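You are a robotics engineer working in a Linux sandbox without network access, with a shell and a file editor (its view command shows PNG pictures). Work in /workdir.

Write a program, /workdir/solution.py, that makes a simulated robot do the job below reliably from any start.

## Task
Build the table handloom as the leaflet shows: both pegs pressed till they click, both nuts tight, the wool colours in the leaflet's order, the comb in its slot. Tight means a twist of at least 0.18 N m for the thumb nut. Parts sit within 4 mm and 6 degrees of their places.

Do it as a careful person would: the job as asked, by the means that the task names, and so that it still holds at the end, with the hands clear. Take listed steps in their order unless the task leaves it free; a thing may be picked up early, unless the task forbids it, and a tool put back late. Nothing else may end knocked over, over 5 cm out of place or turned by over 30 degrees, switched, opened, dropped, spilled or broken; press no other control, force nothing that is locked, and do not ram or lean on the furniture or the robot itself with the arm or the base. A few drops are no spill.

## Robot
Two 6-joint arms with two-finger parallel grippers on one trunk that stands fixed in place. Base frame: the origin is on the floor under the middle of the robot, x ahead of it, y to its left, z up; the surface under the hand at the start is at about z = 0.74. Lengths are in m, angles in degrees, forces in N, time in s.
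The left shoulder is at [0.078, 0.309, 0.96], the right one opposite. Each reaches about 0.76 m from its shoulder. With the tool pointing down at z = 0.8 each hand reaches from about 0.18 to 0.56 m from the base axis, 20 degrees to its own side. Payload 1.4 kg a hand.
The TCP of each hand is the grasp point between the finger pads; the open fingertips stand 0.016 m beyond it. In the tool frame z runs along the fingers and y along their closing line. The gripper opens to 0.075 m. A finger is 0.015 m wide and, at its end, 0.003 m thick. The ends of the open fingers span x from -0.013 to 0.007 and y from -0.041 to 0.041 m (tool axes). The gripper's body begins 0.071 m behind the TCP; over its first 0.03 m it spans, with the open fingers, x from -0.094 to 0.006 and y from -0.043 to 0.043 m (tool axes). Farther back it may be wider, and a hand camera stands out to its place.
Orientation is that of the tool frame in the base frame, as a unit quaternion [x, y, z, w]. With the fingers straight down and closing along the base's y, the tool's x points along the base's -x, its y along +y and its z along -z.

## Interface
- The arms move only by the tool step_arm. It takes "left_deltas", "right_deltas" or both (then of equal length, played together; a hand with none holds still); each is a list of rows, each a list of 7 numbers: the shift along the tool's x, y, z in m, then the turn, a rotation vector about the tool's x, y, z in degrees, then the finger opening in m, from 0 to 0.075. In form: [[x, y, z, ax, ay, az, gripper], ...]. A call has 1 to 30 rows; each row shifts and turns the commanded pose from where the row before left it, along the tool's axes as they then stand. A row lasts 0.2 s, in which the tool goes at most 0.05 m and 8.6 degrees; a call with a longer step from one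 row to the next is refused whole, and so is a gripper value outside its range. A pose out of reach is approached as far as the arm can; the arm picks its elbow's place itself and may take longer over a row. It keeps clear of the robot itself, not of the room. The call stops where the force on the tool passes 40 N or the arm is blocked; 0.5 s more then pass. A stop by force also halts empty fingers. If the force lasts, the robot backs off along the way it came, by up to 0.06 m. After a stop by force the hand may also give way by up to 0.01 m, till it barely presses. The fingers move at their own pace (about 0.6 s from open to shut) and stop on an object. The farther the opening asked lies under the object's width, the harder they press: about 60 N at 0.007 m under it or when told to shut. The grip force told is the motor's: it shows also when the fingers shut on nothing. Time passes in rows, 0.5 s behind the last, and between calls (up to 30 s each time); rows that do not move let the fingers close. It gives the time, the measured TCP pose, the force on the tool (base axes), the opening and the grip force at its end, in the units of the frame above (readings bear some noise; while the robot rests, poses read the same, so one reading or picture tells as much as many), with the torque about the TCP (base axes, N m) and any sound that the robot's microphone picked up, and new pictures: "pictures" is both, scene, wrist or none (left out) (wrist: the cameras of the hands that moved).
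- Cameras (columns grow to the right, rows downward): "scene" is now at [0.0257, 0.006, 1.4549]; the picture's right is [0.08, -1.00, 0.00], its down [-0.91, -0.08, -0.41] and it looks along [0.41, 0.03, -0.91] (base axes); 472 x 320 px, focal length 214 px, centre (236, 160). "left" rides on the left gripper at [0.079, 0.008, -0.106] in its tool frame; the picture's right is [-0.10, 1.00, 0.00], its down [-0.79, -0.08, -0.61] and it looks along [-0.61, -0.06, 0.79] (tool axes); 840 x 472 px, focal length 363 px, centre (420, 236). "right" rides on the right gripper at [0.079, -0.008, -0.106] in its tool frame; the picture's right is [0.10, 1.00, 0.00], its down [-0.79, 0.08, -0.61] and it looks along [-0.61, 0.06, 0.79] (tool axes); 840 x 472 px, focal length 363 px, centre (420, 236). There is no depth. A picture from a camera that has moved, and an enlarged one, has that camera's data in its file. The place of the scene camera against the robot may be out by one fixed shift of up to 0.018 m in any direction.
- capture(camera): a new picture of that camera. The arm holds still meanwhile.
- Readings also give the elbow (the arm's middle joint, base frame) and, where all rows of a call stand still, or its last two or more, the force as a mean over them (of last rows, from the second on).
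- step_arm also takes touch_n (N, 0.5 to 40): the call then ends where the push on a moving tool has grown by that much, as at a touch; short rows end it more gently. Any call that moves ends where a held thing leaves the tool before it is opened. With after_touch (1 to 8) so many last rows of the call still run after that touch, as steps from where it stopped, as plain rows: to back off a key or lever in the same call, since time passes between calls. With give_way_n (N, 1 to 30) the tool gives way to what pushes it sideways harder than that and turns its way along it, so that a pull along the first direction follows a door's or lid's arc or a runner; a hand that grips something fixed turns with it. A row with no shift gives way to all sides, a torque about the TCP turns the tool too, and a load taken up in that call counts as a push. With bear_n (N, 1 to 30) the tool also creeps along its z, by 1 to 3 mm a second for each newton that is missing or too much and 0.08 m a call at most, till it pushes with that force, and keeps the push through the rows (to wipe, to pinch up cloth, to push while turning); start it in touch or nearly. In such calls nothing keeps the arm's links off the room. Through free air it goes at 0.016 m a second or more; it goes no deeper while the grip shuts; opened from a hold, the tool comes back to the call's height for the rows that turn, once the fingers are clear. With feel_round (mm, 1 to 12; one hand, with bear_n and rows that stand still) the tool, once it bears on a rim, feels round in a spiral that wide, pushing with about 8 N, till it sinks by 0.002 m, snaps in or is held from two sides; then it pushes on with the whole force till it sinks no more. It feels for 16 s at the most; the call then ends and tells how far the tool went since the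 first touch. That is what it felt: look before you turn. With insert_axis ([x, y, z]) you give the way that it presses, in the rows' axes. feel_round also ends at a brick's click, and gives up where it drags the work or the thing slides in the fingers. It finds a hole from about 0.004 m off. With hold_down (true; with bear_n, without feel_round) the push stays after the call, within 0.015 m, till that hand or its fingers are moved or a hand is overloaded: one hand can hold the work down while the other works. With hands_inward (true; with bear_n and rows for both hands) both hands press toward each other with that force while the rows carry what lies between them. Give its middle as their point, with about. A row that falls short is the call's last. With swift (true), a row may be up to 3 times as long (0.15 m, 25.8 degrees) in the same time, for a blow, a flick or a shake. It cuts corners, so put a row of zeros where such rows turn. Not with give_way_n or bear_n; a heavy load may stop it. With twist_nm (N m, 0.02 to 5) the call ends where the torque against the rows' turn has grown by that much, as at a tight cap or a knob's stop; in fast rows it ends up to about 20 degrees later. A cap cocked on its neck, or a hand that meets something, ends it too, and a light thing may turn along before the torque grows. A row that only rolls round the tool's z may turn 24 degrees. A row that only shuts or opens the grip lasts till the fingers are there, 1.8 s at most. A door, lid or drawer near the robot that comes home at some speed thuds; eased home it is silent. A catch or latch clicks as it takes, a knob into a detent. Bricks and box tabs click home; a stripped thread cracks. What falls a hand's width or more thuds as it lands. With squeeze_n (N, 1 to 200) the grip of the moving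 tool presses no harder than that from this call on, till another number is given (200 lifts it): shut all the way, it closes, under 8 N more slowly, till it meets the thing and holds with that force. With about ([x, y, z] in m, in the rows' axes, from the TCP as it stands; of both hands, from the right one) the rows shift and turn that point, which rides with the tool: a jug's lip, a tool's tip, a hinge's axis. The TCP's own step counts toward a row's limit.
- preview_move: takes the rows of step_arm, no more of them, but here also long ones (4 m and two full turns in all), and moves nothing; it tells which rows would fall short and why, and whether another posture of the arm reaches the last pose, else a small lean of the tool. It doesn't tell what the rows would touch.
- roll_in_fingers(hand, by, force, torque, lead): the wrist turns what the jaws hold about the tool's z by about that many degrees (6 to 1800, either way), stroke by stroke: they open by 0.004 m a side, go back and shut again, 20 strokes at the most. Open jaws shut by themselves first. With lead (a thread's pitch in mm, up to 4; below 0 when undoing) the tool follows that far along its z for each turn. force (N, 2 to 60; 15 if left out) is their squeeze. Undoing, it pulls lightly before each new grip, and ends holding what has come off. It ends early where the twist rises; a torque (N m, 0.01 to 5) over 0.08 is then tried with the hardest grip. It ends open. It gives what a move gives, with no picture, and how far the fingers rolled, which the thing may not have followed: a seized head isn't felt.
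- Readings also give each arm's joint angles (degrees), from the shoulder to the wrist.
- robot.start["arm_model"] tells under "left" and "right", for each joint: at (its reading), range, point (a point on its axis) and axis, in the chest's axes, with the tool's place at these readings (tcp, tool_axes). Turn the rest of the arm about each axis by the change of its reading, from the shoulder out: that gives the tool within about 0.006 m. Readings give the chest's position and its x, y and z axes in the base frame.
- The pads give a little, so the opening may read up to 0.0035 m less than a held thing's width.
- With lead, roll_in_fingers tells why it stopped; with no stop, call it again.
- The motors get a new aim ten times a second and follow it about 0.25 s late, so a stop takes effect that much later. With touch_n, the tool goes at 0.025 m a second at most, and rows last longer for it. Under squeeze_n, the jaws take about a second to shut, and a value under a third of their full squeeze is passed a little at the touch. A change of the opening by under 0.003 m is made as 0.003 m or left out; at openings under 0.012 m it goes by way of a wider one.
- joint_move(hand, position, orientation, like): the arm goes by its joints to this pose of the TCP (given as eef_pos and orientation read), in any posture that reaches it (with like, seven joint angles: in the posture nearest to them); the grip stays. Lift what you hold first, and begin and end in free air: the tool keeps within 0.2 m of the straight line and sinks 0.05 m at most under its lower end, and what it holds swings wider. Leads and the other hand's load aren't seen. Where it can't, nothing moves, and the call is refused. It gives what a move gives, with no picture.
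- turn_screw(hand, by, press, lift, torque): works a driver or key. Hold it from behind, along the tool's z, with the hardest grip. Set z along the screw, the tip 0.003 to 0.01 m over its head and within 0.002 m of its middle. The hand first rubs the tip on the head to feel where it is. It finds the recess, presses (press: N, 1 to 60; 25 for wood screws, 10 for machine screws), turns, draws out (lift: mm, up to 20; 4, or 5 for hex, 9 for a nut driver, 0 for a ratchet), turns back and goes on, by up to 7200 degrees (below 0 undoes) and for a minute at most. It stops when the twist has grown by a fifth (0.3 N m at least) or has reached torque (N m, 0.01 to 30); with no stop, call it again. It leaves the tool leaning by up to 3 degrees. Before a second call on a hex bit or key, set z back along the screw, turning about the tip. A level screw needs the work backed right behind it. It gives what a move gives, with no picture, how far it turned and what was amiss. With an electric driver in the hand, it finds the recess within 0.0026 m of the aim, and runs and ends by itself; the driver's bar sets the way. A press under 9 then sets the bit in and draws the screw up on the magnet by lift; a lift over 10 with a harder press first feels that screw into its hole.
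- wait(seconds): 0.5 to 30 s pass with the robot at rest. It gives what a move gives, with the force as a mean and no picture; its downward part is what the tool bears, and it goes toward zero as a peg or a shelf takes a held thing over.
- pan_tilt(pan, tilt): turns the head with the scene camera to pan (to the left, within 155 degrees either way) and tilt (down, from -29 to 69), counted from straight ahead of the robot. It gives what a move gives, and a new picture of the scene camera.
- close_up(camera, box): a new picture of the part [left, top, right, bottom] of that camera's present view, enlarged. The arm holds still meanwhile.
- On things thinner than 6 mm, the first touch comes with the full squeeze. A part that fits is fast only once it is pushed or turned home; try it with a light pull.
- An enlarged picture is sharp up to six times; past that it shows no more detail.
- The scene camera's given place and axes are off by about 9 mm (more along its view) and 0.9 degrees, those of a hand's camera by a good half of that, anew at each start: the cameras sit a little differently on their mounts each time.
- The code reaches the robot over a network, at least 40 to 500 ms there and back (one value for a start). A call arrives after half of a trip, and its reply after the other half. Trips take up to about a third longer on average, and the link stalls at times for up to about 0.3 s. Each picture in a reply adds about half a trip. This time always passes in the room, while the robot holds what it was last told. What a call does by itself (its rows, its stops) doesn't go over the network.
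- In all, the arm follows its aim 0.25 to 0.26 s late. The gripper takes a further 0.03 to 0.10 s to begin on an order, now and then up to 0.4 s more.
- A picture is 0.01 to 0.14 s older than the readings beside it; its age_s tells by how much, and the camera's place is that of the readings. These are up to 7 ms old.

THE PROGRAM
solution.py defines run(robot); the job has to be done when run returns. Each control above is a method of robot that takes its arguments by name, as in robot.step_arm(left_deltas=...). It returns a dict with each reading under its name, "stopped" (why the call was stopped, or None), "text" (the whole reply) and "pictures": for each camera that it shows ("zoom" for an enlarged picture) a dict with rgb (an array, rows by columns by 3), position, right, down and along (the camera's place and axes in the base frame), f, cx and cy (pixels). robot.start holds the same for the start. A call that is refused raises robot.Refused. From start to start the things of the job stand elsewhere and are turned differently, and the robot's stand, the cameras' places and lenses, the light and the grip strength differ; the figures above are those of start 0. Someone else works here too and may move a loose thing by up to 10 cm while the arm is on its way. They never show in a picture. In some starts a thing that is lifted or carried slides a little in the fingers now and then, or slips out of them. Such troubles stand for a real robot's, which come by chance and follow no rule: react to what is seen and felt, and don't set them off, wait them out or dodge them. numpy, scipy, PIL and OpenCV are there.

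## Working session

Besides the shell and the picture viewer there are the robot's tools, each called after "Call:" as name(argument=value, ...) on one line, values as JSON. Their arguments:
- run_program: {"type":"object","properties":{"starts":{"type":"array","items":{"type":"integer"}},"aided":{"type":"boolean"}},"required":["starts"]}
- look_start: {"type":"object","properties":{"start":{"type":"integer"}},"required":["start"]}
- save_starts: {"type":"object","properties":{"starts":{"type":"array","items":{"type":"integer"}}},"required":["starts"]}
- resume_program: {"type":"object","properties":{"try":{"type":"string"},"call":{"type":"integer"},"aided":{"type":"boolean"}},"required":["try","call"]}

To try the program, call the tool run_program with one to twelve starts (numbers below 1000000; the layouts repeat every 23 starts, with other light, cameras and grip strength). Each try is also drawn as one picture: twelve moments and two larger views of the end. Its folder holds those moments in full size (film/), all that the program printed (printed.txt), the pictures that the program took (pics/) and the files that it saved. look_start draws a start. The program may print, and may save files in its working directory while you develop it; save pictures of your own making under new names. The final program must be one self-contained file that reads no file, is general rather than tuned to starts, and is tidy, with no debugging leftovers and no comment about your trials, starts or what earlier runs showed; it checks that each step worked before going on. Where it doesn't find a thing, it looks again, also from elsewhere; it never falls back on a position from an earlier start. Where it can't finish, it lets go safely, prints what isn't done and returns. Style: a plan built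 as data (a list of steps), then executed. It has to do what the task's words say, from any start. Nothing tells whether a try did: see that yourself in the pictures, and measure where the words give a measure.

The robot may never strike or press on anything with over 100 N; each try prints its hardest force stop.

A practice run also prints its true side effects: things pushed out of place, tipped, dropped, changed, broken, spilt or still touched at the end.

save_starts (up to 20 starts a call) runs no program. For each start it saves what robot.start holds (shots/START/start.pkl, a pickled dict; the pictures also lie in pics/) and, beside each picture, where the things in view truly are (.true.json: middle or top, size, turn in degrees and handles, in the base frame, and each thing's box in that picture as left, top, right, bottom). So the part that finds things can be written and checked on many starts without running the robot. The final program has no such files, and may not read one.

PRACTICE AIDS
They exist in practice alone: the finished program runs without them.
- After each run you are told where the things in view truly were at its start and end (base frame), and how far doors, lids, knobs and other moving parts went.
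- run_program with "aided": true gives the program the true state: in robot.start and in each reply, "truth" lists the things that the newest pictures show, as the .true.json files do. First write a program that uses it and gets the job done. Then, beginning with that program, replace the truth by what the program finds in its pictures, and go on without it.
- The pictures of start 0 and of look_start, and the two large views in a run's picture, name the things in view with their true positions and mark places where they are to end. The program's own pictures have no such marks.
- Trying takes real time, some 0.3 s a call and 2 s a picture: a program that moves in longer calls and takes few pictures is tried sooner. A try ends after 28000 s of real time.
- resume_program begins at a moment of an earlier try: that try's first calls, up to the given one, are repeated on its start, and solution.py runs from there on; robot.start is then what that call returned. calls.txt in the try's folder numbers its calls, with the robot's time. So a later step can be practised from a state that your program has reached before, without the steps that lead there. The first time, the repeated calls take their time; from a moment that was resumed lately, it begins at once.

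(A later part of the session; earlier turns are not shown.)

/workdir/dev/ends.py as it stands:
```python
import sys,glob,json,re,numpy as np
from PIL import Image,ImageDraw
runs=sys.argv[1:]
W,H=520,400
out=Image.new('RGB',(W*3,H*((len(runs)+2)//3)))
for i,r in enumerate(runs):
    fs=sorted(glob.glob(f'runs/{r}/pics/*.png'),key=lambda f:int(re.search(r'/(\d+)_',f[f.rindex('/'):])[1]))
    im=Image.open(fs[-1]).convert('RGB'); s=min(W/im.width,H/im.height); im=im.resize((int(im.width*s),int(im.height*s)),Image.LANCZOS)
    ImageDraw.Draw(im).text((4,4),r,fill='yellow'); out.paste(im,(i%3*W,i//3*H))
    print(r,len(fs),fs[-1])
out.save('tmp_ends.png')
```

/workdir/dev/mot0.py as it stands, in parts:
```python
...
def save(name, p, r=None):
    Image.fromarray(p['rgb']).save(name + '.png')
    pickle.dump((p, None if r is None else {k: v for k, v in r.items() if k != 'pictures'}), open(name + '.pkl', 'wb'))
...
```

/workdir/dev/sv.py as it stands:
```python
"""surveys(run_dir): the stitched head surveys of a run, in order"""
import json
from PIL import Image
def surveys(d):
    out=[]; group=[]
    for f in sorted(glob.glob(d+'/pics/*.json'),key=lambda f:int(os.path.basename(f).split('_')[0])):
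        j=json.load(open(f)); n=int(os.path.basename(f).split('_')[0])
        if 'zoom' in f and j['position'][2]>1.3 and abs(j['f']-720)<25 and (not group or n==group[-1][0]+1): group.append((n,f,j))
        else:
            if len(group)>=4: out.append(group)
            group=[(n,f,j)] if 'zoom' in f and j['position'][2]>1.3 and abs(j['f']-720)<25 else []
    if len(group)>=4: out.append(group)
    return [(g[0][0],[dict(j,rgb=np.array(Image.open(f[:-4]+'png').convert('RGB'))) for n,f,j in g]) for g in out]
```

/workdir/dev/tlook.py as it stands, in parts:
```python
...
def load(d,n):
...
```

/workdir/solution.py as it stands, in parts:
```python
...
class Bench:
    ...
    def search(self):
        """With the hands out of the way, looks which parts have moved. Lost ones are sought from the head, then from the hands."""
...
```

View /workdir/tmp_ev.png

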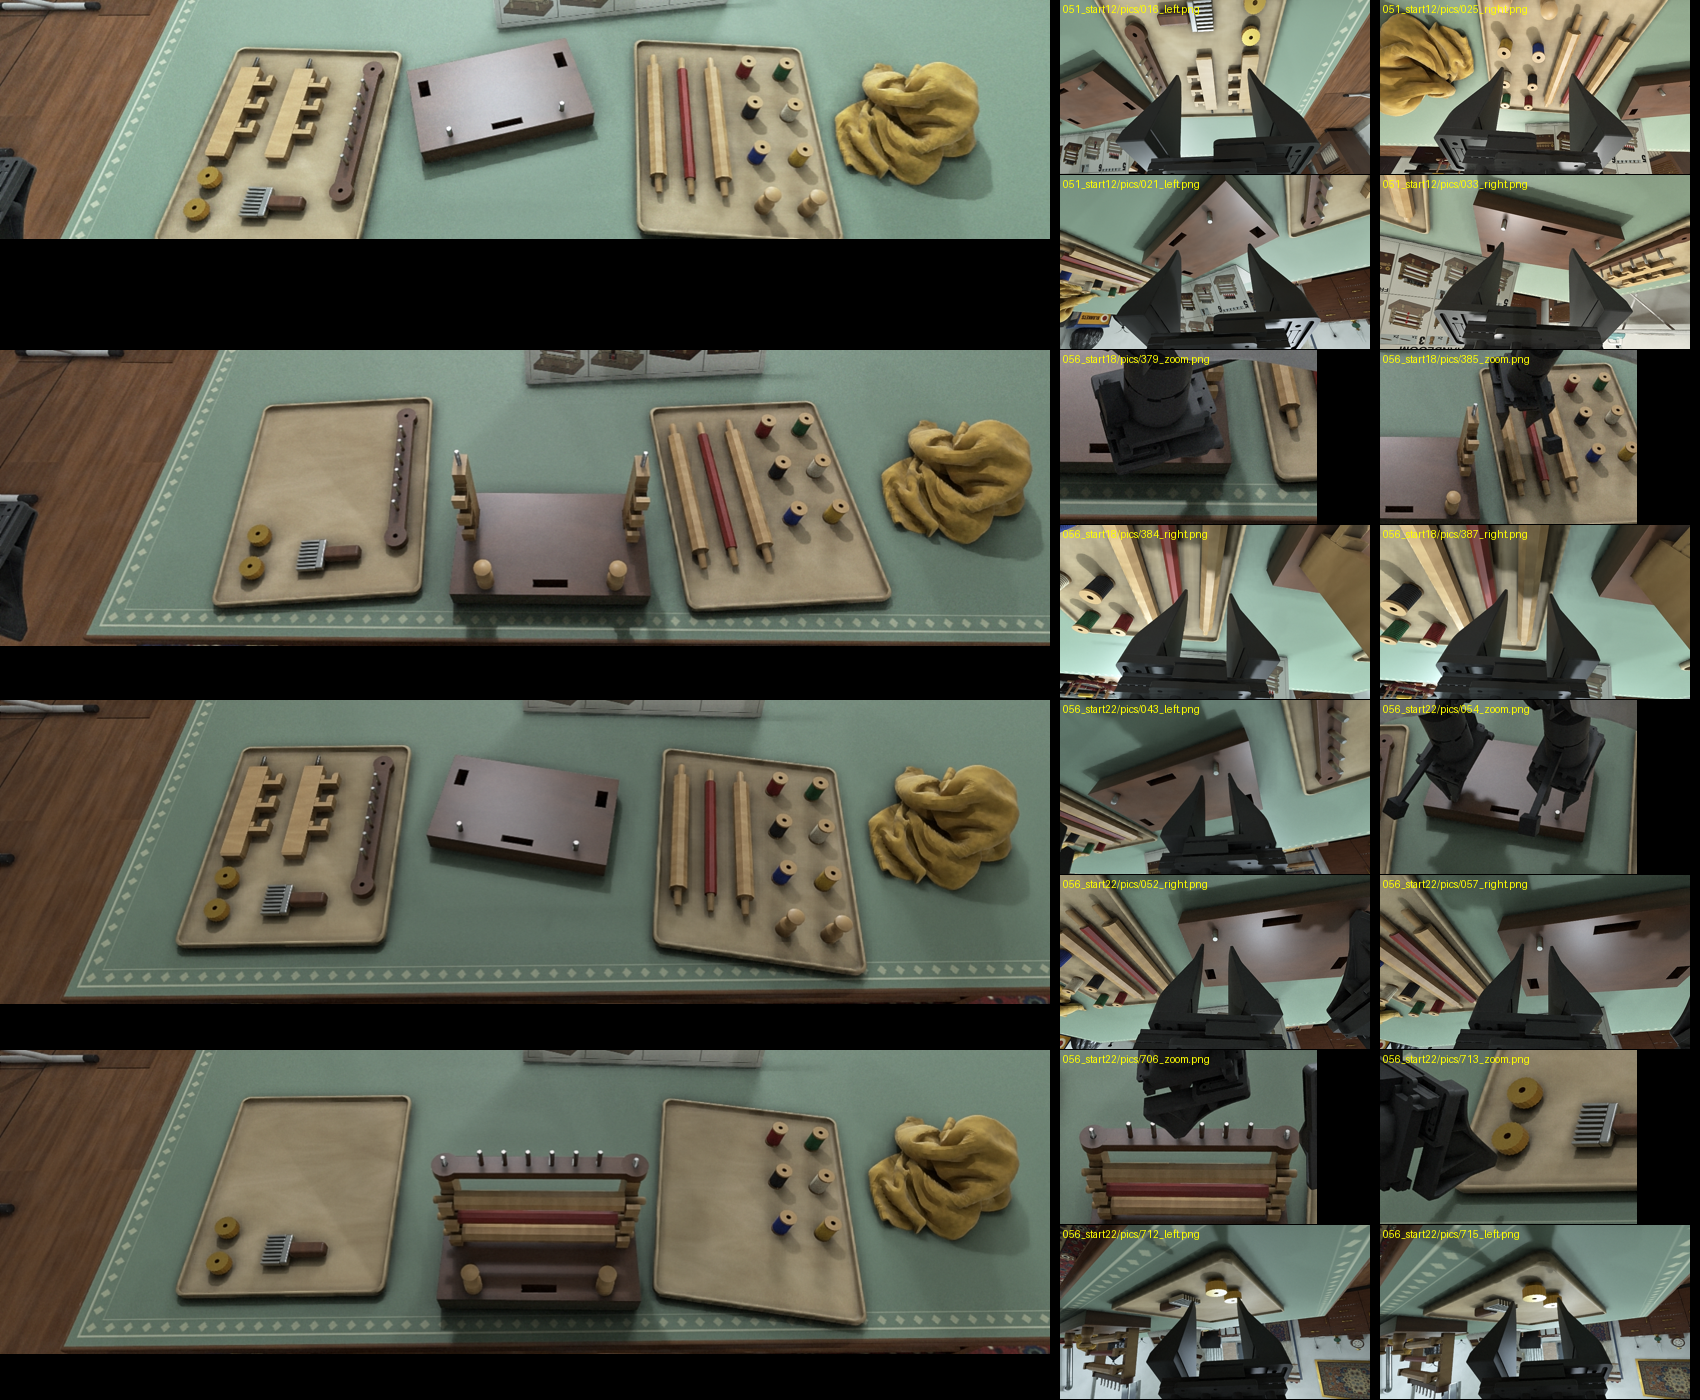

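Call:
run_program(starts=[1207,48311,250164,7778,931045,60523], aided=false)

```text
start 1207: the program ran to its end; ended at 2435 s after 1337 calls; force stops 0; side effects: none; picture: runs/057_start1207/film.png
truly, at the start (base frame, m): loom base middle [0.637, 0.07, 0.767], turned -75.0 degrees; warp beam middle [0.503, -0.149, 0.757], turned 3.0 degrees; red heddle rod middle [0.506, -0.196, 0.754], turned 3.0 degrees; warp beam middle [0.509, -0.242, 0.757], turned 3.0 degrees; loom upright middle [0.595, 0.473, 0.754], turned -86.0 degrees; loom upright middle [0.595, 0.384, 0.754], turned -86.0 degrees; bobbin rail middle [0.559, 0.288, 0.766], turned 0.0 degrees; red wool bobbin middle [0.617, -0.29, 0.764], turned -87.0 degrees; blue wool bobbin middle [0.457, -0.299, 0.764], turned -87.0 degrees; cream wool bobbin middle [0.541, -0.355, 0.764], turned -87.0 degrees; green wool bobbin middle [0.621, -0.35, 0.764], turned -87.0 degrees; yellow wool bobbin middle [0.461, -0.359, 0.764], turned -87.0 degrees; black wool bobbin middle [0.537, -0.294, 0.764], turned -87.0 degrees; small beating comb middle [0.429, 0.379, 0.755], turned 180.0 degrees; warping peg middle [0.377, -0.304, 0.77], turned -87.0 degrees; thumb nut middle [0.414, 0.482, 0.755], turned -90.0 degrees
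truly, at the end (base frame, m): loom base middle [0.399, 0.034, 0.767], turned -91.0 degrees; warp beam middle [0.406, 0.035, 0.801], turned 89.0 degrees; red heddle rod middle [0.406, 0.034, 0.845], turned 89.0 degrees; warp beam middle [0.407, 0.033, 0.889], turned 89.0 degrees; loom upright middle [0.419, -0.076, 0.843], turned -91.0 degrees; loom upright middle [0.422, 0.144, 0.843], turned -92.0 degrees; bobbin rail middle [0.435, 0.033, 0.932], turned -91.0 degrees; red wool bobbin middle [0.436, 0.101, 0.944], turned -15.0 degrees; blue wool bobbin middle [0.435, 0.074, 0.944], turned 48.0 degrees; cream wool bobbin middle [0.434, 0.047, 0.944], turned 4.0 degrees; green wool bobbin middle [0.435, 0.02, 0.944], turned 21.0 degrees; yellow wool bobbin middle [0.434, -0.007, 0.944], turned 77.0 degrees; black wool bobbin middle [0.434, -0.035, 0.944], turned 32.0 degrees; small beating comb middle [0.338, 0.036, 0.789], turned -91.0 degrees; warping peg middle [0.341, 0.12, 0.801], turned 17.0 degrees; thumb nut middle [0.433, -0.076, 0.935], turned 169.0 degrees
The loom is built.

start 48311: the program ran to its end; ended at 2183 s after 1510 calls; force stops 0; side effects: none; picture: runs/057_start48311/film.png
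truly, at the start (base frame, m): loom base middle [0.637, 0.07, 0.767], turned -75.0 degrees; warp beam middle [0.503, -0.149, 0.757], turned 3.0 degrees; red heddle rod middle [0.506, -0.196, 0.754], turned 3.0 degrees; warp beam middle [0.509, -0.242, 0.757], turned 3.0 degrees; loom upright middle [0.595, 0.473, 0.754], turned -86.0 degrees; loom upright middle [0.595, 0.384, 0.754], turned -86.0 degrees; bobbin rail middle [0.559, 0.288, 0.766], turned 0.0 degrees; red wool bobbin middle [0.617, -0.29, 0.764], turned -87.0 degrees; blue wool bobbin middle [0.457, -0.299, 0.764], turned -87.0 degrees; cream wool bobbin middle [0.541, -0.355, 0.764], turned -87.0 degrees; green wool bobbin middle [0.621, -0.35, 0.764], turned -87.0 degrees; yellow wool bobbin middle [0.461, -0.359, 0.764], turned -87.0 degrees; black wool bobbin middle [0.537, -0.294, 0.764], turned -87.0 degrees; small beating comb middle [0.429, 0.379, 0.755], turned 180.0 degrees; warping peg middle [0.377, -0.304, 0.77], turned -87.0 degrees; thumb nut middle [0.414, 0.482, 0.755], turned -90.0 degrees
truly, at the end (base frame, m): loom base middle [0.401, 0.033, 0.767], turned -91.0 degrees; warp beam middle [0.409, 0.033, 0.801], turned 89.0 degrees; red heddle rod middle [0.409, 0.035, 0.845], turned 89.0 degrees; warp beam middle [0.408, 0.035, 0.889], turned 88.0 degrees; loom upright middle [0.419, -0.077, 0.843], turned -92.0 degrees; loom upright middle [0.425, 0.143, 0.843], turned -92.0 degrees; bobbin rail middle [0.436, 0.032, 0.932], turned -91.0 degrees; red wool bobbin middle [0.437, 0.1, 0.944], turned -24.0 degrees; blue wool bobbin middle [0.437, 0.072, 0.944], turned -58.0 degrees; cream wool bobbin middle [0.437, 0.046, 0.944], turned 65.0 degrees; green wool bobbin middle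 [0.436, 0.019, 0.944], turned 21.0 degrees; yellow wool bobbin middle [0.435, -0.009, 0.944], turned 31.0 degrees; black wool bobbin middle [0.435, -0.035, 0.944], turned 3.0 degrees; small beating comb middle [0.339, 0.035, 0.789], turned -91.0 degrees; warping peg middle [0.343, 0.119, 0.8], turned 17.0 degrees; thumb nut middle [0.433, -0.078, 0.935], turned -164.0 degrees
The loom is built.

start 250164: the program ran to its end; ended at 2145 s after 1559 calls; force stops 0; side effects: none; picture: runs/057_start250164/film.png
truly, at the start (base frame, m): loom base middle [0.572, -0.033, 0.767], turned -92.0 degrees; warp beam middle [0.463, -0.275, 0.757], turned 6.0 degrees; red heddle rod middle [0.469, -0.321, 0.754], turned 6.0 degrees; warp beam middle [0.474, -0.368, 0.757], turned 6.0 degrees; loom upright middle [0.518, 0.365, 0.754], turned -80.0 degrees; loom upright middle [0.527, 0.277, 0.754], turned -80.0 degrees; bobbin rail middle [0.5, 0.178, 0.766], turned 6.0 degrees; red wool bobbin middle [0.584, -0.409, 0.764], turned -84.0 degrees; blue wool bobbin middle [0.425, -0.427, 0.764], turned -84.0 degrees; cream wool bobbin middle [0.512, -0.478, 0.764], turned -84.0 degrees; green wool bobbin middle [0.591, -0.469, 0.764], turned -84.0 degrees; yellow wool bobbin middle [0.432, -0.488, 0.764], turned -84.0 degrees; black wool bobbin middle [0.505, -0.418, 0.764], turned -84.0 degrees; small beating comb middle [0.362, 0.255, 0.755], turned -174.0 degrees; warping peg middle [0.346, -0.436, 0.77], turned -84.0 degrees; thumb nut middle [0.337, 0.356, 0.755], turned -84.0 degrees
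truly, at the end (base frame, m): loom base middle [0.372, -0.086, 0.767], turned -80.0 degrees; warp beam middle [0.38, -0.084, 0.801], turned 100.0 degrees; red heddle rod middle [0.379, -0.086, 0.845], turned 100.0 degrees; warp beam middle [0.38, -0.086, 0.889], turned 101.0 degrees; loom upright middle [0.413, -0.19, 0.843], turned -80.0 degrees; loom upright middle [0.374, 0.026, 0.843], turned -80.0 degrees; bobbin rail middle [0.406, -0.079, 0.932], turned -80.0 degrees; red wool bobbin middle [0.394, -0.013, 0.944], turned 48.0 degrees; blue wool bobbin middle [0.399, -0.039, 0.944], turned 1.0 degrees; cream wool bobbin middle [0.404, -0.066, 0.944], turned 91.0 degrees; green wool bobbin middle [0.408, -0.092, 0.944], turned 31.0 degrees; yellow wool bobbin middle [0.413, -0.119, 0.944], turned 107.0 degrees; black wool bobbin middle [0.418, -0.145, 0.944], turned 108.0 degrees; small beating comb middle [0.311, -0.097, 0.79], turned -80.0 degrees; warping peg middle [0.298, -0.013, 0.801], turned -49.0 degrees; thumb nut middle [0.427, -0.187, 0.935], turned 94.0 degrees
The loom is built.

start 7778: the program ran to its end; ended at 1878 s after 1387 calls; force stops 0; side effects: none; picture: runs/057_start7778/film.png
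truly, at the start (base frame, m): loom base middle [0.582, 0.041, 0.767], turned -84.0 degrees; warp beam middle [0.483, -0.166, 0.757], turned 2.0 degrees; red heddle rod middle [0.484, -0.212, 0.754], turned 2.0 degrees; warp beam middle [0.486, -0.259, 0.757], turned 2.0 degrees; loom upright middle [0.549, 0.469, 0.754], turned -99.0 degrees; loom upright middle [0.529, 0.383, 0.754], turned -99.0 degrees; bobbin rail middle [0.473, 0.297, 0.766], turned -13.0 degrees; red wool bobbin middle [0.593, -0.308, 0.764], turned -88.0 degrees; blue wool bobbin middle [0.434, -0.315, 0.764], turned -88.0 degrees; cream wool bobbin middle [0.516, -0.372, 0.764], turned -88.0 degrees; green wool bobbin middle [0.596, -0.369, 0.764], turned -88.0 degrees; yellow wool bobbin middle [0.436, -0.375, 0.764], turned -88.0 degrees; black wool bobbin middle [0.513, -0.311, 0.764], turned -88.0 degrees; small beating comb middle [0.366, 0.415, 0.755], turned 167.0 degrees; warping peg middle [0.354, -0.318, 0.77], turned -88.0 degrees; thumb nut middle [0.374, 0.518, 0.755], turned -103.0 degrees
truly, at the end (base frame, m): loom base middle [0.373, 0.019, 0.767], turned -90.0 degrees; warp beam middle [0.381, 0.02, 0.801], turned 90.0 degrees; red heddle rod middle [0.381, 0.018, 0.845], turned 90.0 degrees; warp beam middle [0.381, 0.018, 0.889], turned 90.0 degrees; loom upright middle [0.393, -0.091, 0.843], turned -90.0 degrees; loom upright middle [0.395, 0.129, 0.843], turned -91.0 degrees; bobbin rail middle [0.408, 0.019, 0.932], turned -91.0 degrees; red wool bobbin middle [0.408, 0.086, 0.944], turned -11.0 degrees; blue wool bobbin middle [0.409, 0.059, 0.944], turned 47.0 degrees; cream wool bobbin middle [0.408, 0.032, 0.944], turned -25.0 degrees; green wool bobbin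 middle [0.409, 0.005, 0.944], turned 3.0 degrees; yellow wool bobbin middle [0.408, -0.022, 0.944], turned 47.0 degrees; black wool bobbin middle [0.408, -0.049, 0.944], turned 70.0 degrees; small beating comb middle [0.311, 0.019, 0.789], turned -91.0 degrees; warping peg middle [0.313, 0.105, 0.801], turned -27.0 degrees; thumb nut middle [0.408, 0.129, 0.935], turned 168.0 degrees
The loom is built.

start 931045: the program ran to its end; ended at 2128 s after 1431 calls; force stops 0; side effects: none; picture: runs/057_start931045/film.png
truly, at the start (base frame, m): loom base middle [0.599, -0.013, 0.767], turned -93.0 degrees; warp beam middle [0.539, -0.218, 0.757], turned -1.0 degrees; red heddle rod middle [0.538, -0.264, 0.754], turned -1.0 degrees; warp beam middle [0.538, -0.311, 0.757], turned -1.0 degrees; loom upright middle [0.594, 0.419, 0.754], turned -92.0 degrees; loom upright middle [0.585, 0.331, 0.754], turned -92.0 degrees; bobbin rail middle [0.54, 0.239, 0.766], turned -6.0 degrees; red wool bobbin middle [0.642, -0.366, 0.764], turned -91.0 degrees; blue wool bobbin middle [0.482, -0.364, 0.764], turned -91.0 degrees; cream wool bobbin middle [0.561, -0.426, 0.764], turned -91.0 degrees; green wool bobbin middle [0.641, -0.427, 0.764], turned -91.0 degrees; yellow wool bobbin middle [0.481, -0.424, 0.764], turned -91.0 degrees; black wool bobbin middle [0.562, -0.365, 0.764], turned -91.0 degrees; small beating comb middle [0.419, 0.342, 0.755], turned 174.0 degrees; warping peg middle [0.402, -0.363, 0.77], turned -91.0 degrees; thumb nut middle [0.414, 0.446, 0.755], turned -96.0 degrees
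truly, at the end (base frame, m): loom base middle [0.401, 0.009, 0.767], turned -88.0 degrees; warp beam middle [0.408, 0.01, 0.801], turned 92.0 degrees; red heddle rod middle [0.409, 0.008, 0.845], turned 92.0 degrees; warp beam middle [0.409, 0.008, 0.889], turned 92.0 degrees; loom upright middle [0.426, -0.099, 0.843], turned -88.0 degrees; loom upright middle [0.418, 0.12, 0.843], turned -88.0 degrees; bobbin rail middle [0.436, 0.01, 0.932], turned -88.0 degrees; red wool bobbin middle [0.433, 0.077, 0.944], turned -7.0 degrees; blue wool bobbin middle [0.435, 0.05, 0.944], turned -19.0 degrees; cream wool bobbin middle [0.436, 0.024, 0.944], turned 10.0 degrees; green wool bobbin middle [0.436, -0.003, 0.944], turned 24.0 degrees; yellow wool bobbin middle [0.437, -0.03, 0.944], turned 24.0 degrees; black wool bobbin middle [0.438, -0.057, 0.944], turned 46.0 degrees; small beating comb middle [0.339, 0.006, 0.789], turned -88.0 degrees; warping peg middle [0.338, 0.092, 0.8], turned -29.0 degrees; thumb nut middle [0.431, 0.12, 0.935], turned 158.0 degrees
The loom is built.

start 60523: the program ran to its end; ended at 2392 s after 1455 calls; force stops 0; side effects: none; picture: runs/057_start60523/film.png
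truly, at the start (base frame, m): loom base middle [0.558, 0.05, 0.767], turned -74.0 degrees; warp beam middle [0.487, -0.175, 0.757], turned 4.0 degrees; red heddle rod middle [0.49, -0.221, 0.754], turned 4.0 degrees; warp beam middle [0.493, -0.268, 0.757], turned 4.0 degrees; loom upright middle [0.522, 0.456, 0.754], turned -83.0 degrees; loom upright middle [0.527, 0.368, 0.754], turned -83.0 degrees; bobbin rail middle [0.496, 0.27, 0.766], turned 3.0 degrees; red wool bobbin middle [0.602, -0.314, 0.764], turned -86.0 degrees; blue wool bobbin middle [0.442, -0.325, 0.764], turned -86.0 degrees; cream wool bobbin middle [0.526, -0.38, 0.764], turned -86.0 degrees; green wool bobbin middle [0.606, -0.375, 0.764], turned -86.0 degrees; yellow wool bobbin middle [0.446, -0.385, 0.764], turned -86.0 degrees; black wool bobbin middle [0.522, -0.32, 0.764], turned -86.0 degrees; small beating comb middle [0.361, 0.353, 0.755], turned -177.0 degrees; warping peg middle [0.362, -0.33, 0.77], turned -86.0 degrees; thumb nut middle [0.34, 0.455, 0.755], turned -87.0 degrees
truly, at the end (base frame, m): loom base middle [0.362, 0.009, 0.767], turned -91.0 degrees; warp beam middle [0.37, 0.008, 0.801], turned 89.0 degrees; red heddle rod middle [0.371, 0.01, 0.845], turned 89.0 degrees; warp beam middle [0.371, 0.008, 0.889], turned 89.0 degrees; loom upright middle [0.383, -0.101, 0.843], turned -91.0 degrees; loom upright middle [0.385, 0.119, 0.843], turned -91.0 degrees; bobbin rail middle [0.398, 0.008, 0.932], turned -90.0 degrees; red wool bobbin middle [0.398, 0.076, 0.944], turned 6.0 degrees; blue wool bobbin middle [0.398, 0.048, 0.944], turned 23.0 degrees; cream wool bobbin middle [0.398, 0.021, 0.944], turned 7.0 degrees; green wool bobbin middle [0.398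, -0.006, 0.944], turned 34.0 degrees; yellow wool bobbin middle [0.397, -0.032, 0.944], turned 50.0 degrees; black wool bobbin middle [0.397, -0.06, 0.944], turned -26.0 degrees; small beating comb middle [0.301, 0.009, 0.789], turned -91.0 degrees; warping peg middle [0.303, 0.094, 0.8], turned -10.0 degrees; thumb nut middle [0.396, -0.101, 0.935], turned -129.0 degrees
The loom is built.
```

```bash
cd /workdir; cmp solution.py dev/final_v1.py && echo same; python dev/ends.py 057_start{1207,48311,250164,7778,931045,60523} >/dev/null; cat > dev/surv.py <<'E'
import glob,json,re,sys
for r in sorted(glob.glob('/workdir/runs/'+sys.argv[1]+'_start*')):
    fs=sorted(glob.glob(r+'/pics/*.json'),key=lambda f:int(re.search(r'/(\d+)_',f[f.rindex('/'):])[1]))
    js=[(f[f.rindex('/')+1:-5],json.load(open(f))) for f in fs]
    first=[j for n,j in js if 'zoom' in n][0]
    print(r[14:],[n for n,j in js if 'zoom' in n and abs(j['cx']-first['cx'])<15 and abs(j['cy']-first['cy'])<15 and abs(j['f']-first['f'])<25 and j['position'][2]>1.3])
E
python dev/surv.py 057
```

```text
same
057_start1207 ['007_zoom']
057_start250164 ['007_zoom', '356_zoom']
057_start48311 ['009_zoom', '520_zoom']
057_start60523 ['007_zoom', '198_zoom']
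057_start7778 ['007_zoom']
057_start931045 ['007_zoom']
```

View /workdir/tmp_ends.png

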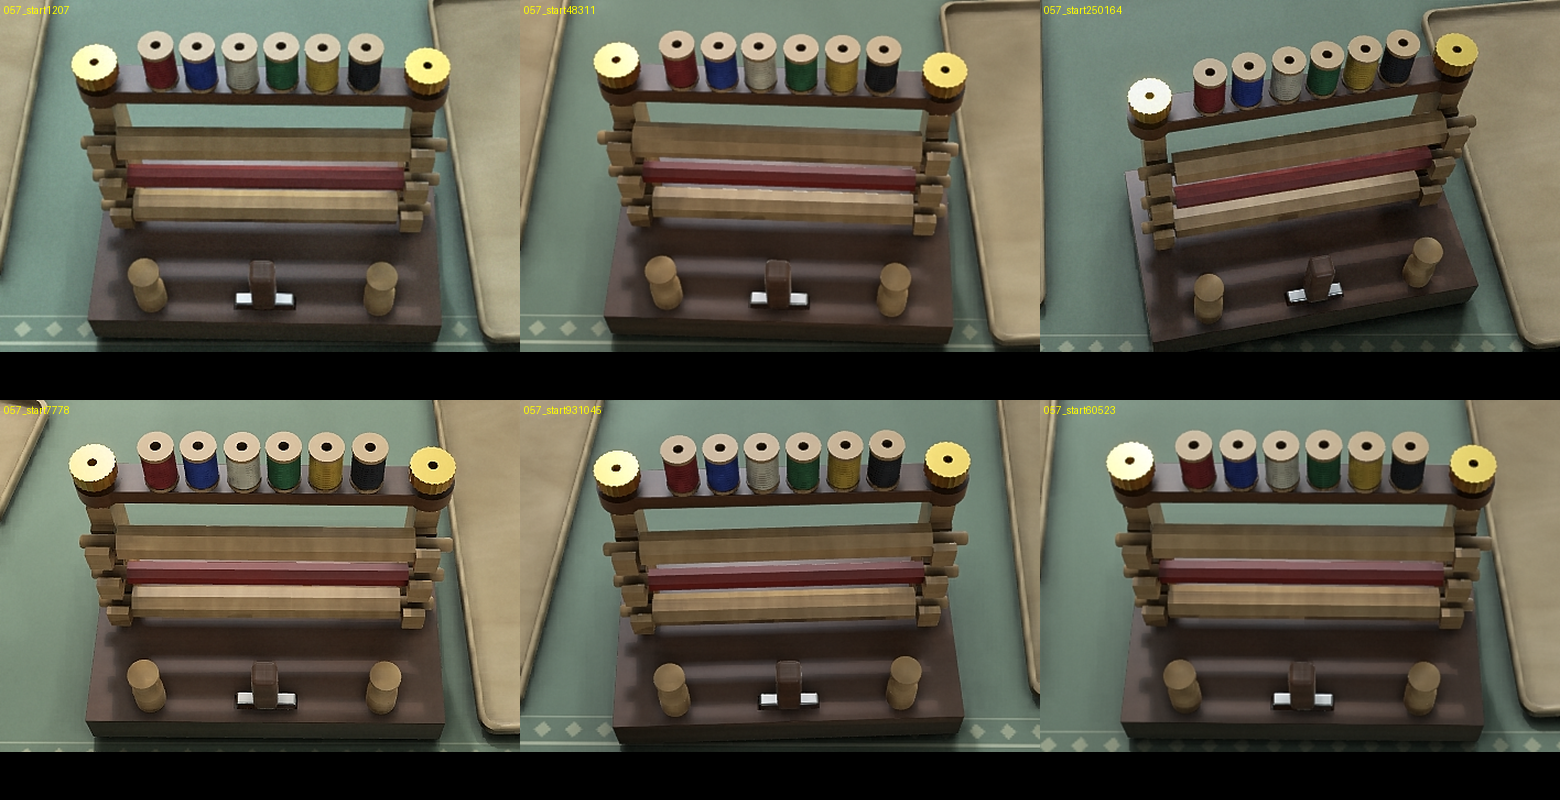

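```bash
cd /workdir && cat > dev/ev.py <<'E'
import glob,json,re,os,sys,numpy as np
from PIL import Image,ImageDraw
S={}; exec(open('dev/final_v1.py').read(),S)
exec(open('dev/sv.py').read())
ev=[(a.split(':')[0],int(a.split(':')[1])) for a in sys.argv[1:]]
out=Image.new('RGB',(1700,350*len(ev)))
for i,(r,n) in enumerate(ev):
    d='runs/'+r
    num=lambda f:int(os.path.basename(f).split('_')[0])
    fs=sorted(glob.glob(d+'/pics/*.png'),key=num)
    sv=dict(surveys(d)); key=min(sv,key=lambda k:abs(k-n))
    im=Image.fromarray(S['stitch'](sv[key])['rgb']); s=min(1050/im.width,350/im.height)
    out.paste(im.resize((int(im.width*s),int(im.height*s))),(0,i*350))
    for k,f in enumerate([f for f in fs if num(f)<n][-4:]):
        a=Image.open(f).convert('RGB'); a.thumbnail((318,174)); ImageDraw.Draw(a).text((3,3),f[5:],fill='yellow'); out.paste(a,(1060+k//2*320,i*350+k%2*175))
out.save('tmp_ev.png')
E
python dev/ev.py 057_start250164:356 057_start48311:520 057_start60523:198
```

```text
(no output)
```

View /workdir/tmp_ev.png

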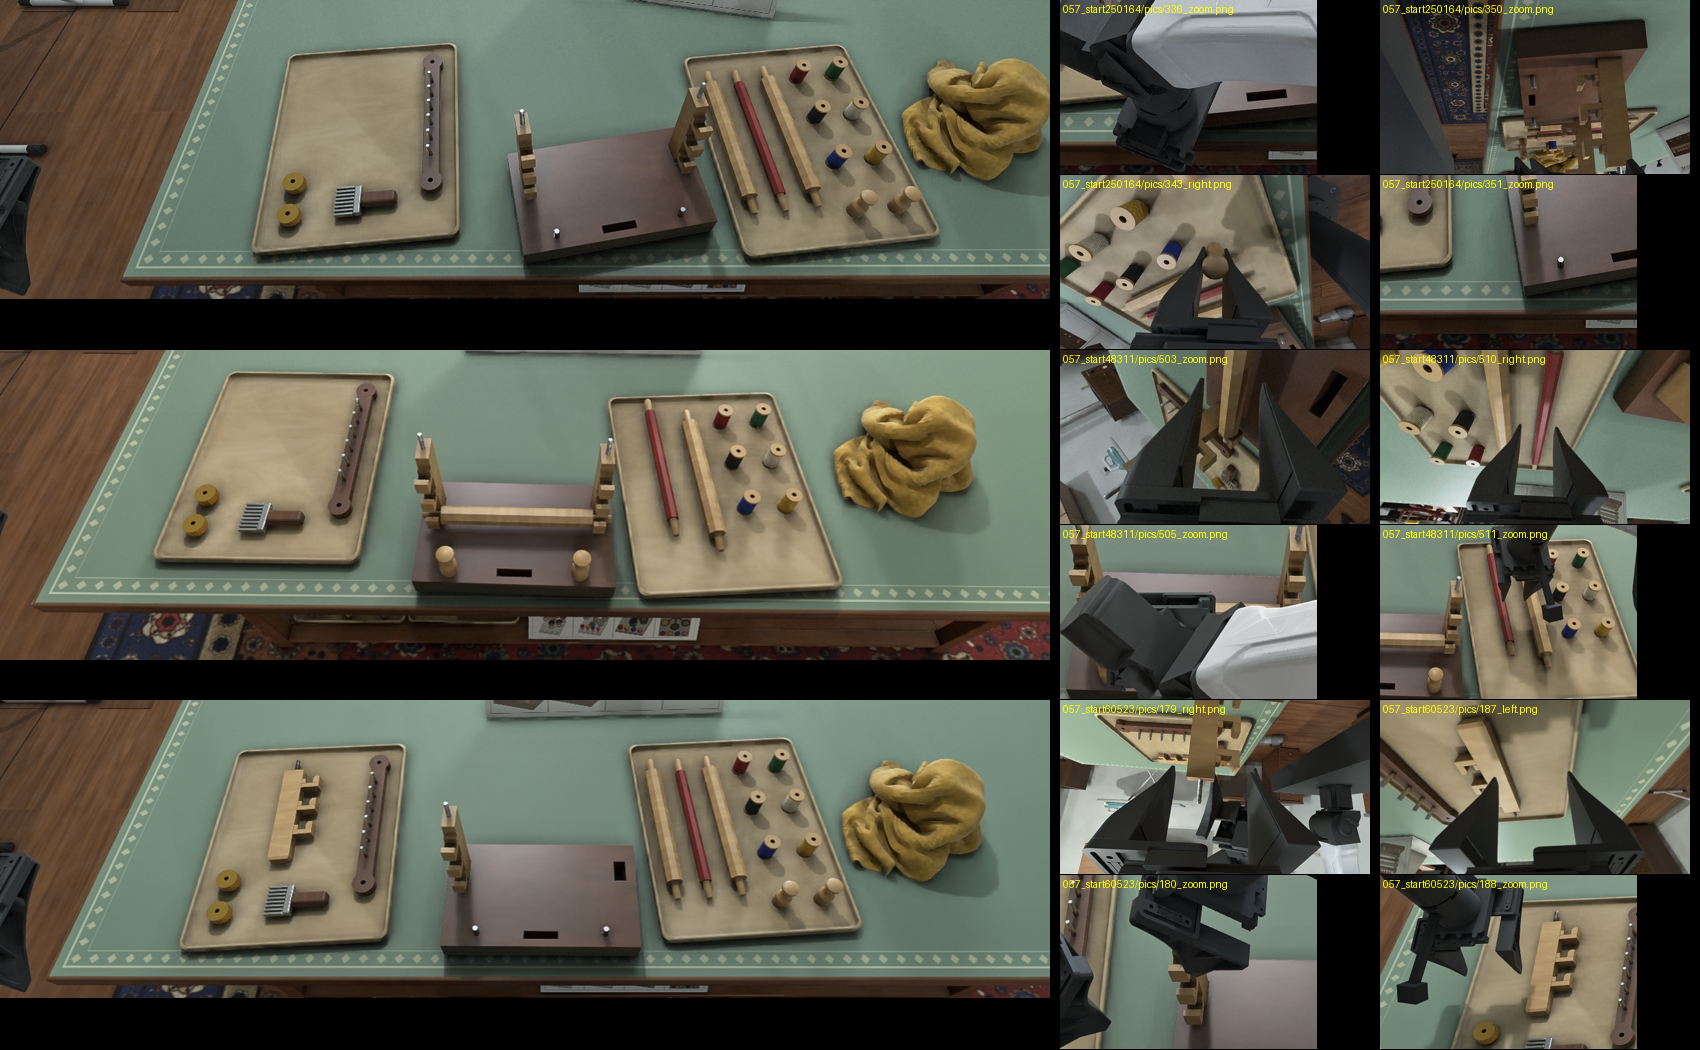

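```bash
cd /workdir && python - <<'E'
import glob,os
from PIL import Image,ImageDraw
d='runs/057_start250164'
num=lambda f:int(os.path.basename(f).split('_')[0])
fs=[f for f in sorted(glob.glob(d+'/pics/*.png'),key=num) if 296<=num(f)<=336][-16:]
out=Image.new('RGB',(1600,1000))
for k,f in enumerate(fs):
    a=Image.open(f).convert('RGB'); a.thumbnail((398,248)); ImageDraw.Draw(a).text((3,3),os.path.basename(f),fill='yellow'); out.paste(a,(k%4*400,k//4*250))
out.save('tmp_ev.png')
E
sed -n 296,326p runs/057_start250164/calls.txt | tr '\n' ';'
```

```text
296 436.0 s close_up;297 436.1 s capture;298 436.3 s close_up;299 438.0 s step_arm;300 439.4 s step_arm;301 440.6 s step_arm;302 442.2 s preview_move;303 448.9 s step_arm;304 454.9 s step_arm;305 454.9 s capture;306 456.7 s step_arm;307 457.4 s step_arm;308 458.7 s step_arm;309 460.1 s step_arm;310 461.7 s step_arm;311 461.8 s close_up;312 461.9 s close_up;313 462.9 s preview_move;314 468.3 s step_arm;315 468.6 s preview_move;316 474.2 s step_arm;317 474.2 s close_up;318 474.4 s close_up;319 474.5 s close_up;320 474.6 s close_up;321 474.8 s close_up;322 474.9 s close_up;323 487.6 s preview_move;324 491.0 s step_arm;325 491.1 s close_up;326 491.2 s close_up;
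```

View /workdir/tmp_ev.png

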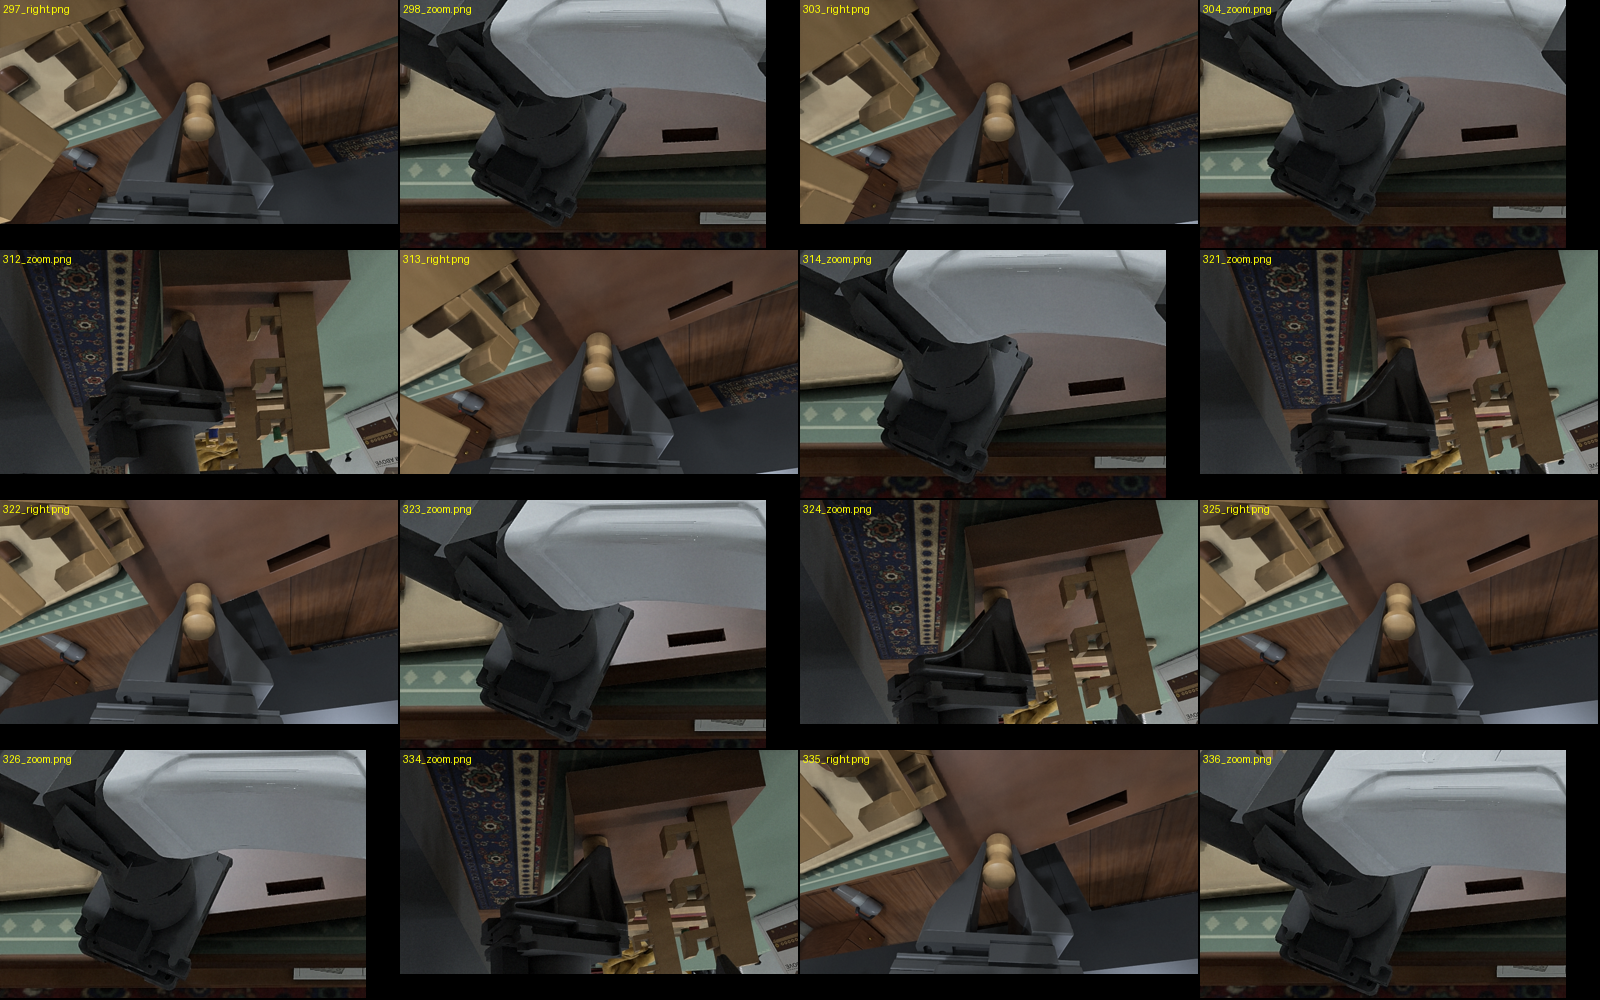

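```bash
cd /workdir && cat dev/full.py; cat lg; python - <<'E'
import glob,os
from PIL import Image,ImageDraw
d='runs/057_start250164'
num=lambda f:int(os.path.basename(f).split('_')[0])
fs=[f for f in sorted(glob.glob(d+'/pics/*.png'),key=num) if num(f)<=304][-16:]
out=Image.new('RGB',(1600,1000))
for k,f in enumerate(fs):
    a=Image.open(f).convert('RGB'); a.thumbnail((398,248)); ImageDraw.Draw(a).text((3,3),os.path.basename(f),fill='yellow'); out.paste(a,(k%4*400,k//4*250))
out.save('tmp_ev.png')
E
```

```text
# ---- dev wrapper: the whole plan with log and checkpoints
_offset=Fitter.offset
def offset(self,part,goal):
    e=_offset(self,part,goal); log('   offset',part.name,e*MM); return e
Fitter.offset=offset
_recover=Builder.recover
def recover(self,trouble):
    log('!!! TROUBLE',repr(trouble),' <- '.join('%s:%d'%(f.name,f.lineno) for f in traceback.extract_tb(trouble.__traceback__)[::-1][:5])); TROUBLES.append('%d %s'%(ROBOT.n,str(trouble).replace('the ','').replace(' is not where it was','?')[:48]))
    try: _recover(self,trouble)
    except Exception as e:
        log('!!! in recovery',repr(e),' <- '.join('%s:%d'%(f.name,f.lineno) for f in traceback.extract_tb(e.__traceback__)[::-1][:5])); raise
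    log('recovered; unknown:',[p.name for p in self.parts if p not in self.known])
Builder.recover=recover
_pinch=Hands.pinch
def pinch(self,arm,part,grip,force=60):
    try: _pinch(self,arm,part,grip,force)
    finally: log('   pinch',arm.side,part.name,'tilt %d'%angle(arm.T[:3,2],-UP),'width %.1f of %.1f'%(arm.width*1e3,grip.widths[0]*1e3))
Hands.pinch=pinch
_confirm=Fitter.confirm
def confirm(self):
    part,goal,name=self.job; ok=_confirm(self)
    log('   confirm',name,ok,gap(goal(),part.T)*MM if part.rel is not None else None); return ok
Fitter.confirm=confirm
_wring=Builder.wring
def wring(self,arm,hand):
    send=arm.send; tw=[arm.torque[2]]
    def s2(*a,**k):
        r=send(*a,**k); tw.append(arm.torque[2]); return r
    arm.send=s2
    try: ok=_wring(self,arm,hand)
    finally: del arm.send
    log('   wring',ok,' '.join('%.2f'%t for t in tw)); return ok
Builder.wring=wring
_route=Bench.route
def route(self,arm,goal):
    t=time.process_time(); p=_route(self,arm,goal); t=time.process_time()-t
    if t>3 or p is None or len(p)>70: log('   route',arm.side,'%.0fs'%t,p and len(p))
    return p
Bench.route=route
_examine=Bench.examine
def examine(self,part,poses):
    log('   examine',part.name,[(tuple(int(v) for v in T[:3,3]*1000),tuple(int(round(v)) for v in T[2,:3])) for T in poses])
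    _examine(self,part,poses)
    log('   examined',part.name,None if part.rel is None else (part.middle*1000,part.T[2,:3]*10))
Bench.examine=examine
_set_down=Hands.set_down
def set_down(self,part,station):
    ok=_set_down(self,part,station); log('   set_down',part.name,ok,part.middle*1000); return ok
Hands.set_down=set_down
_barred=Arm.barred
def barred(self,poses):
    r=_barred(self,poses)
    if r: log('   BARRED',self.side,len(poses),ROBOT.last['text'][:170])
    return r
Arm.barred=barred
TROUBLES=[]
LAST=99
def leaflet(b):
    from PIL import Image
    Image.fromarray(b.survey.view.rgb).save('survey.jpg',quality=85)
    u,v=b.head.frame.pixel(apply(inv(b.head.T),(.74,b.base.middle[1]-.13,.8)))
    Image.fromarray(stitch([b.head.picture([float(a) for a in (u+k*84-85,v-30,u+k*84,v+27.6)]) for k in (0,1)])['rgb']).save('leaflet.png')
def run(robot):
    b=restore(robot)
    if b is None: b=Builder(ROBOT,KIT); b.nth=0
    else:
        b.survey=Survey(b.head)
    try:
        while b.nth<min(len(PLAN),LAST):
            step=PLAN[b.nth]; log('##### STEP',b.nth,step)
            try: b.carry_out(*step)
            except (Trouble,robot.Refused) as e:
                log('GAVE UP',traceback.format_exc()); b.stand_down(); print('Stopped at',b.nth,step,e); break
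            if b.nth==0: log('edge',b.edge); log('unknown:',[p.name for p in b.parts if p not in b.known])
            b.nth+=1; checkpoint(b,'s%02d'%b.nth)
    except Exception:
        log(traceback.format_exc()); print(traceback.format_exc()[-300:])
    print('calls',ROBOT.n,'real %.0f'%(time.time()-T00),'troubles',TROUBLES)
#!/bin/bash
# usage: lg run [from-call] [to-call]
awk -v a=${2:-0} -v b=${3:-99999} '{ if (match($0,/^\[[0-9]+\]/)) n=substr($0,2,RLENGTH-2)+0; if (n>=a && n<=b) print }' runs/$1*/log.txt | grep -vE '^\[[0-9]+\] +(left|right|base|upright|peg|nut|rail|beam|heddle|comb|red|blue|cream|green|yellow|black)\[' | grep -v squeeze_n | cut -c1-${W:-220}
```

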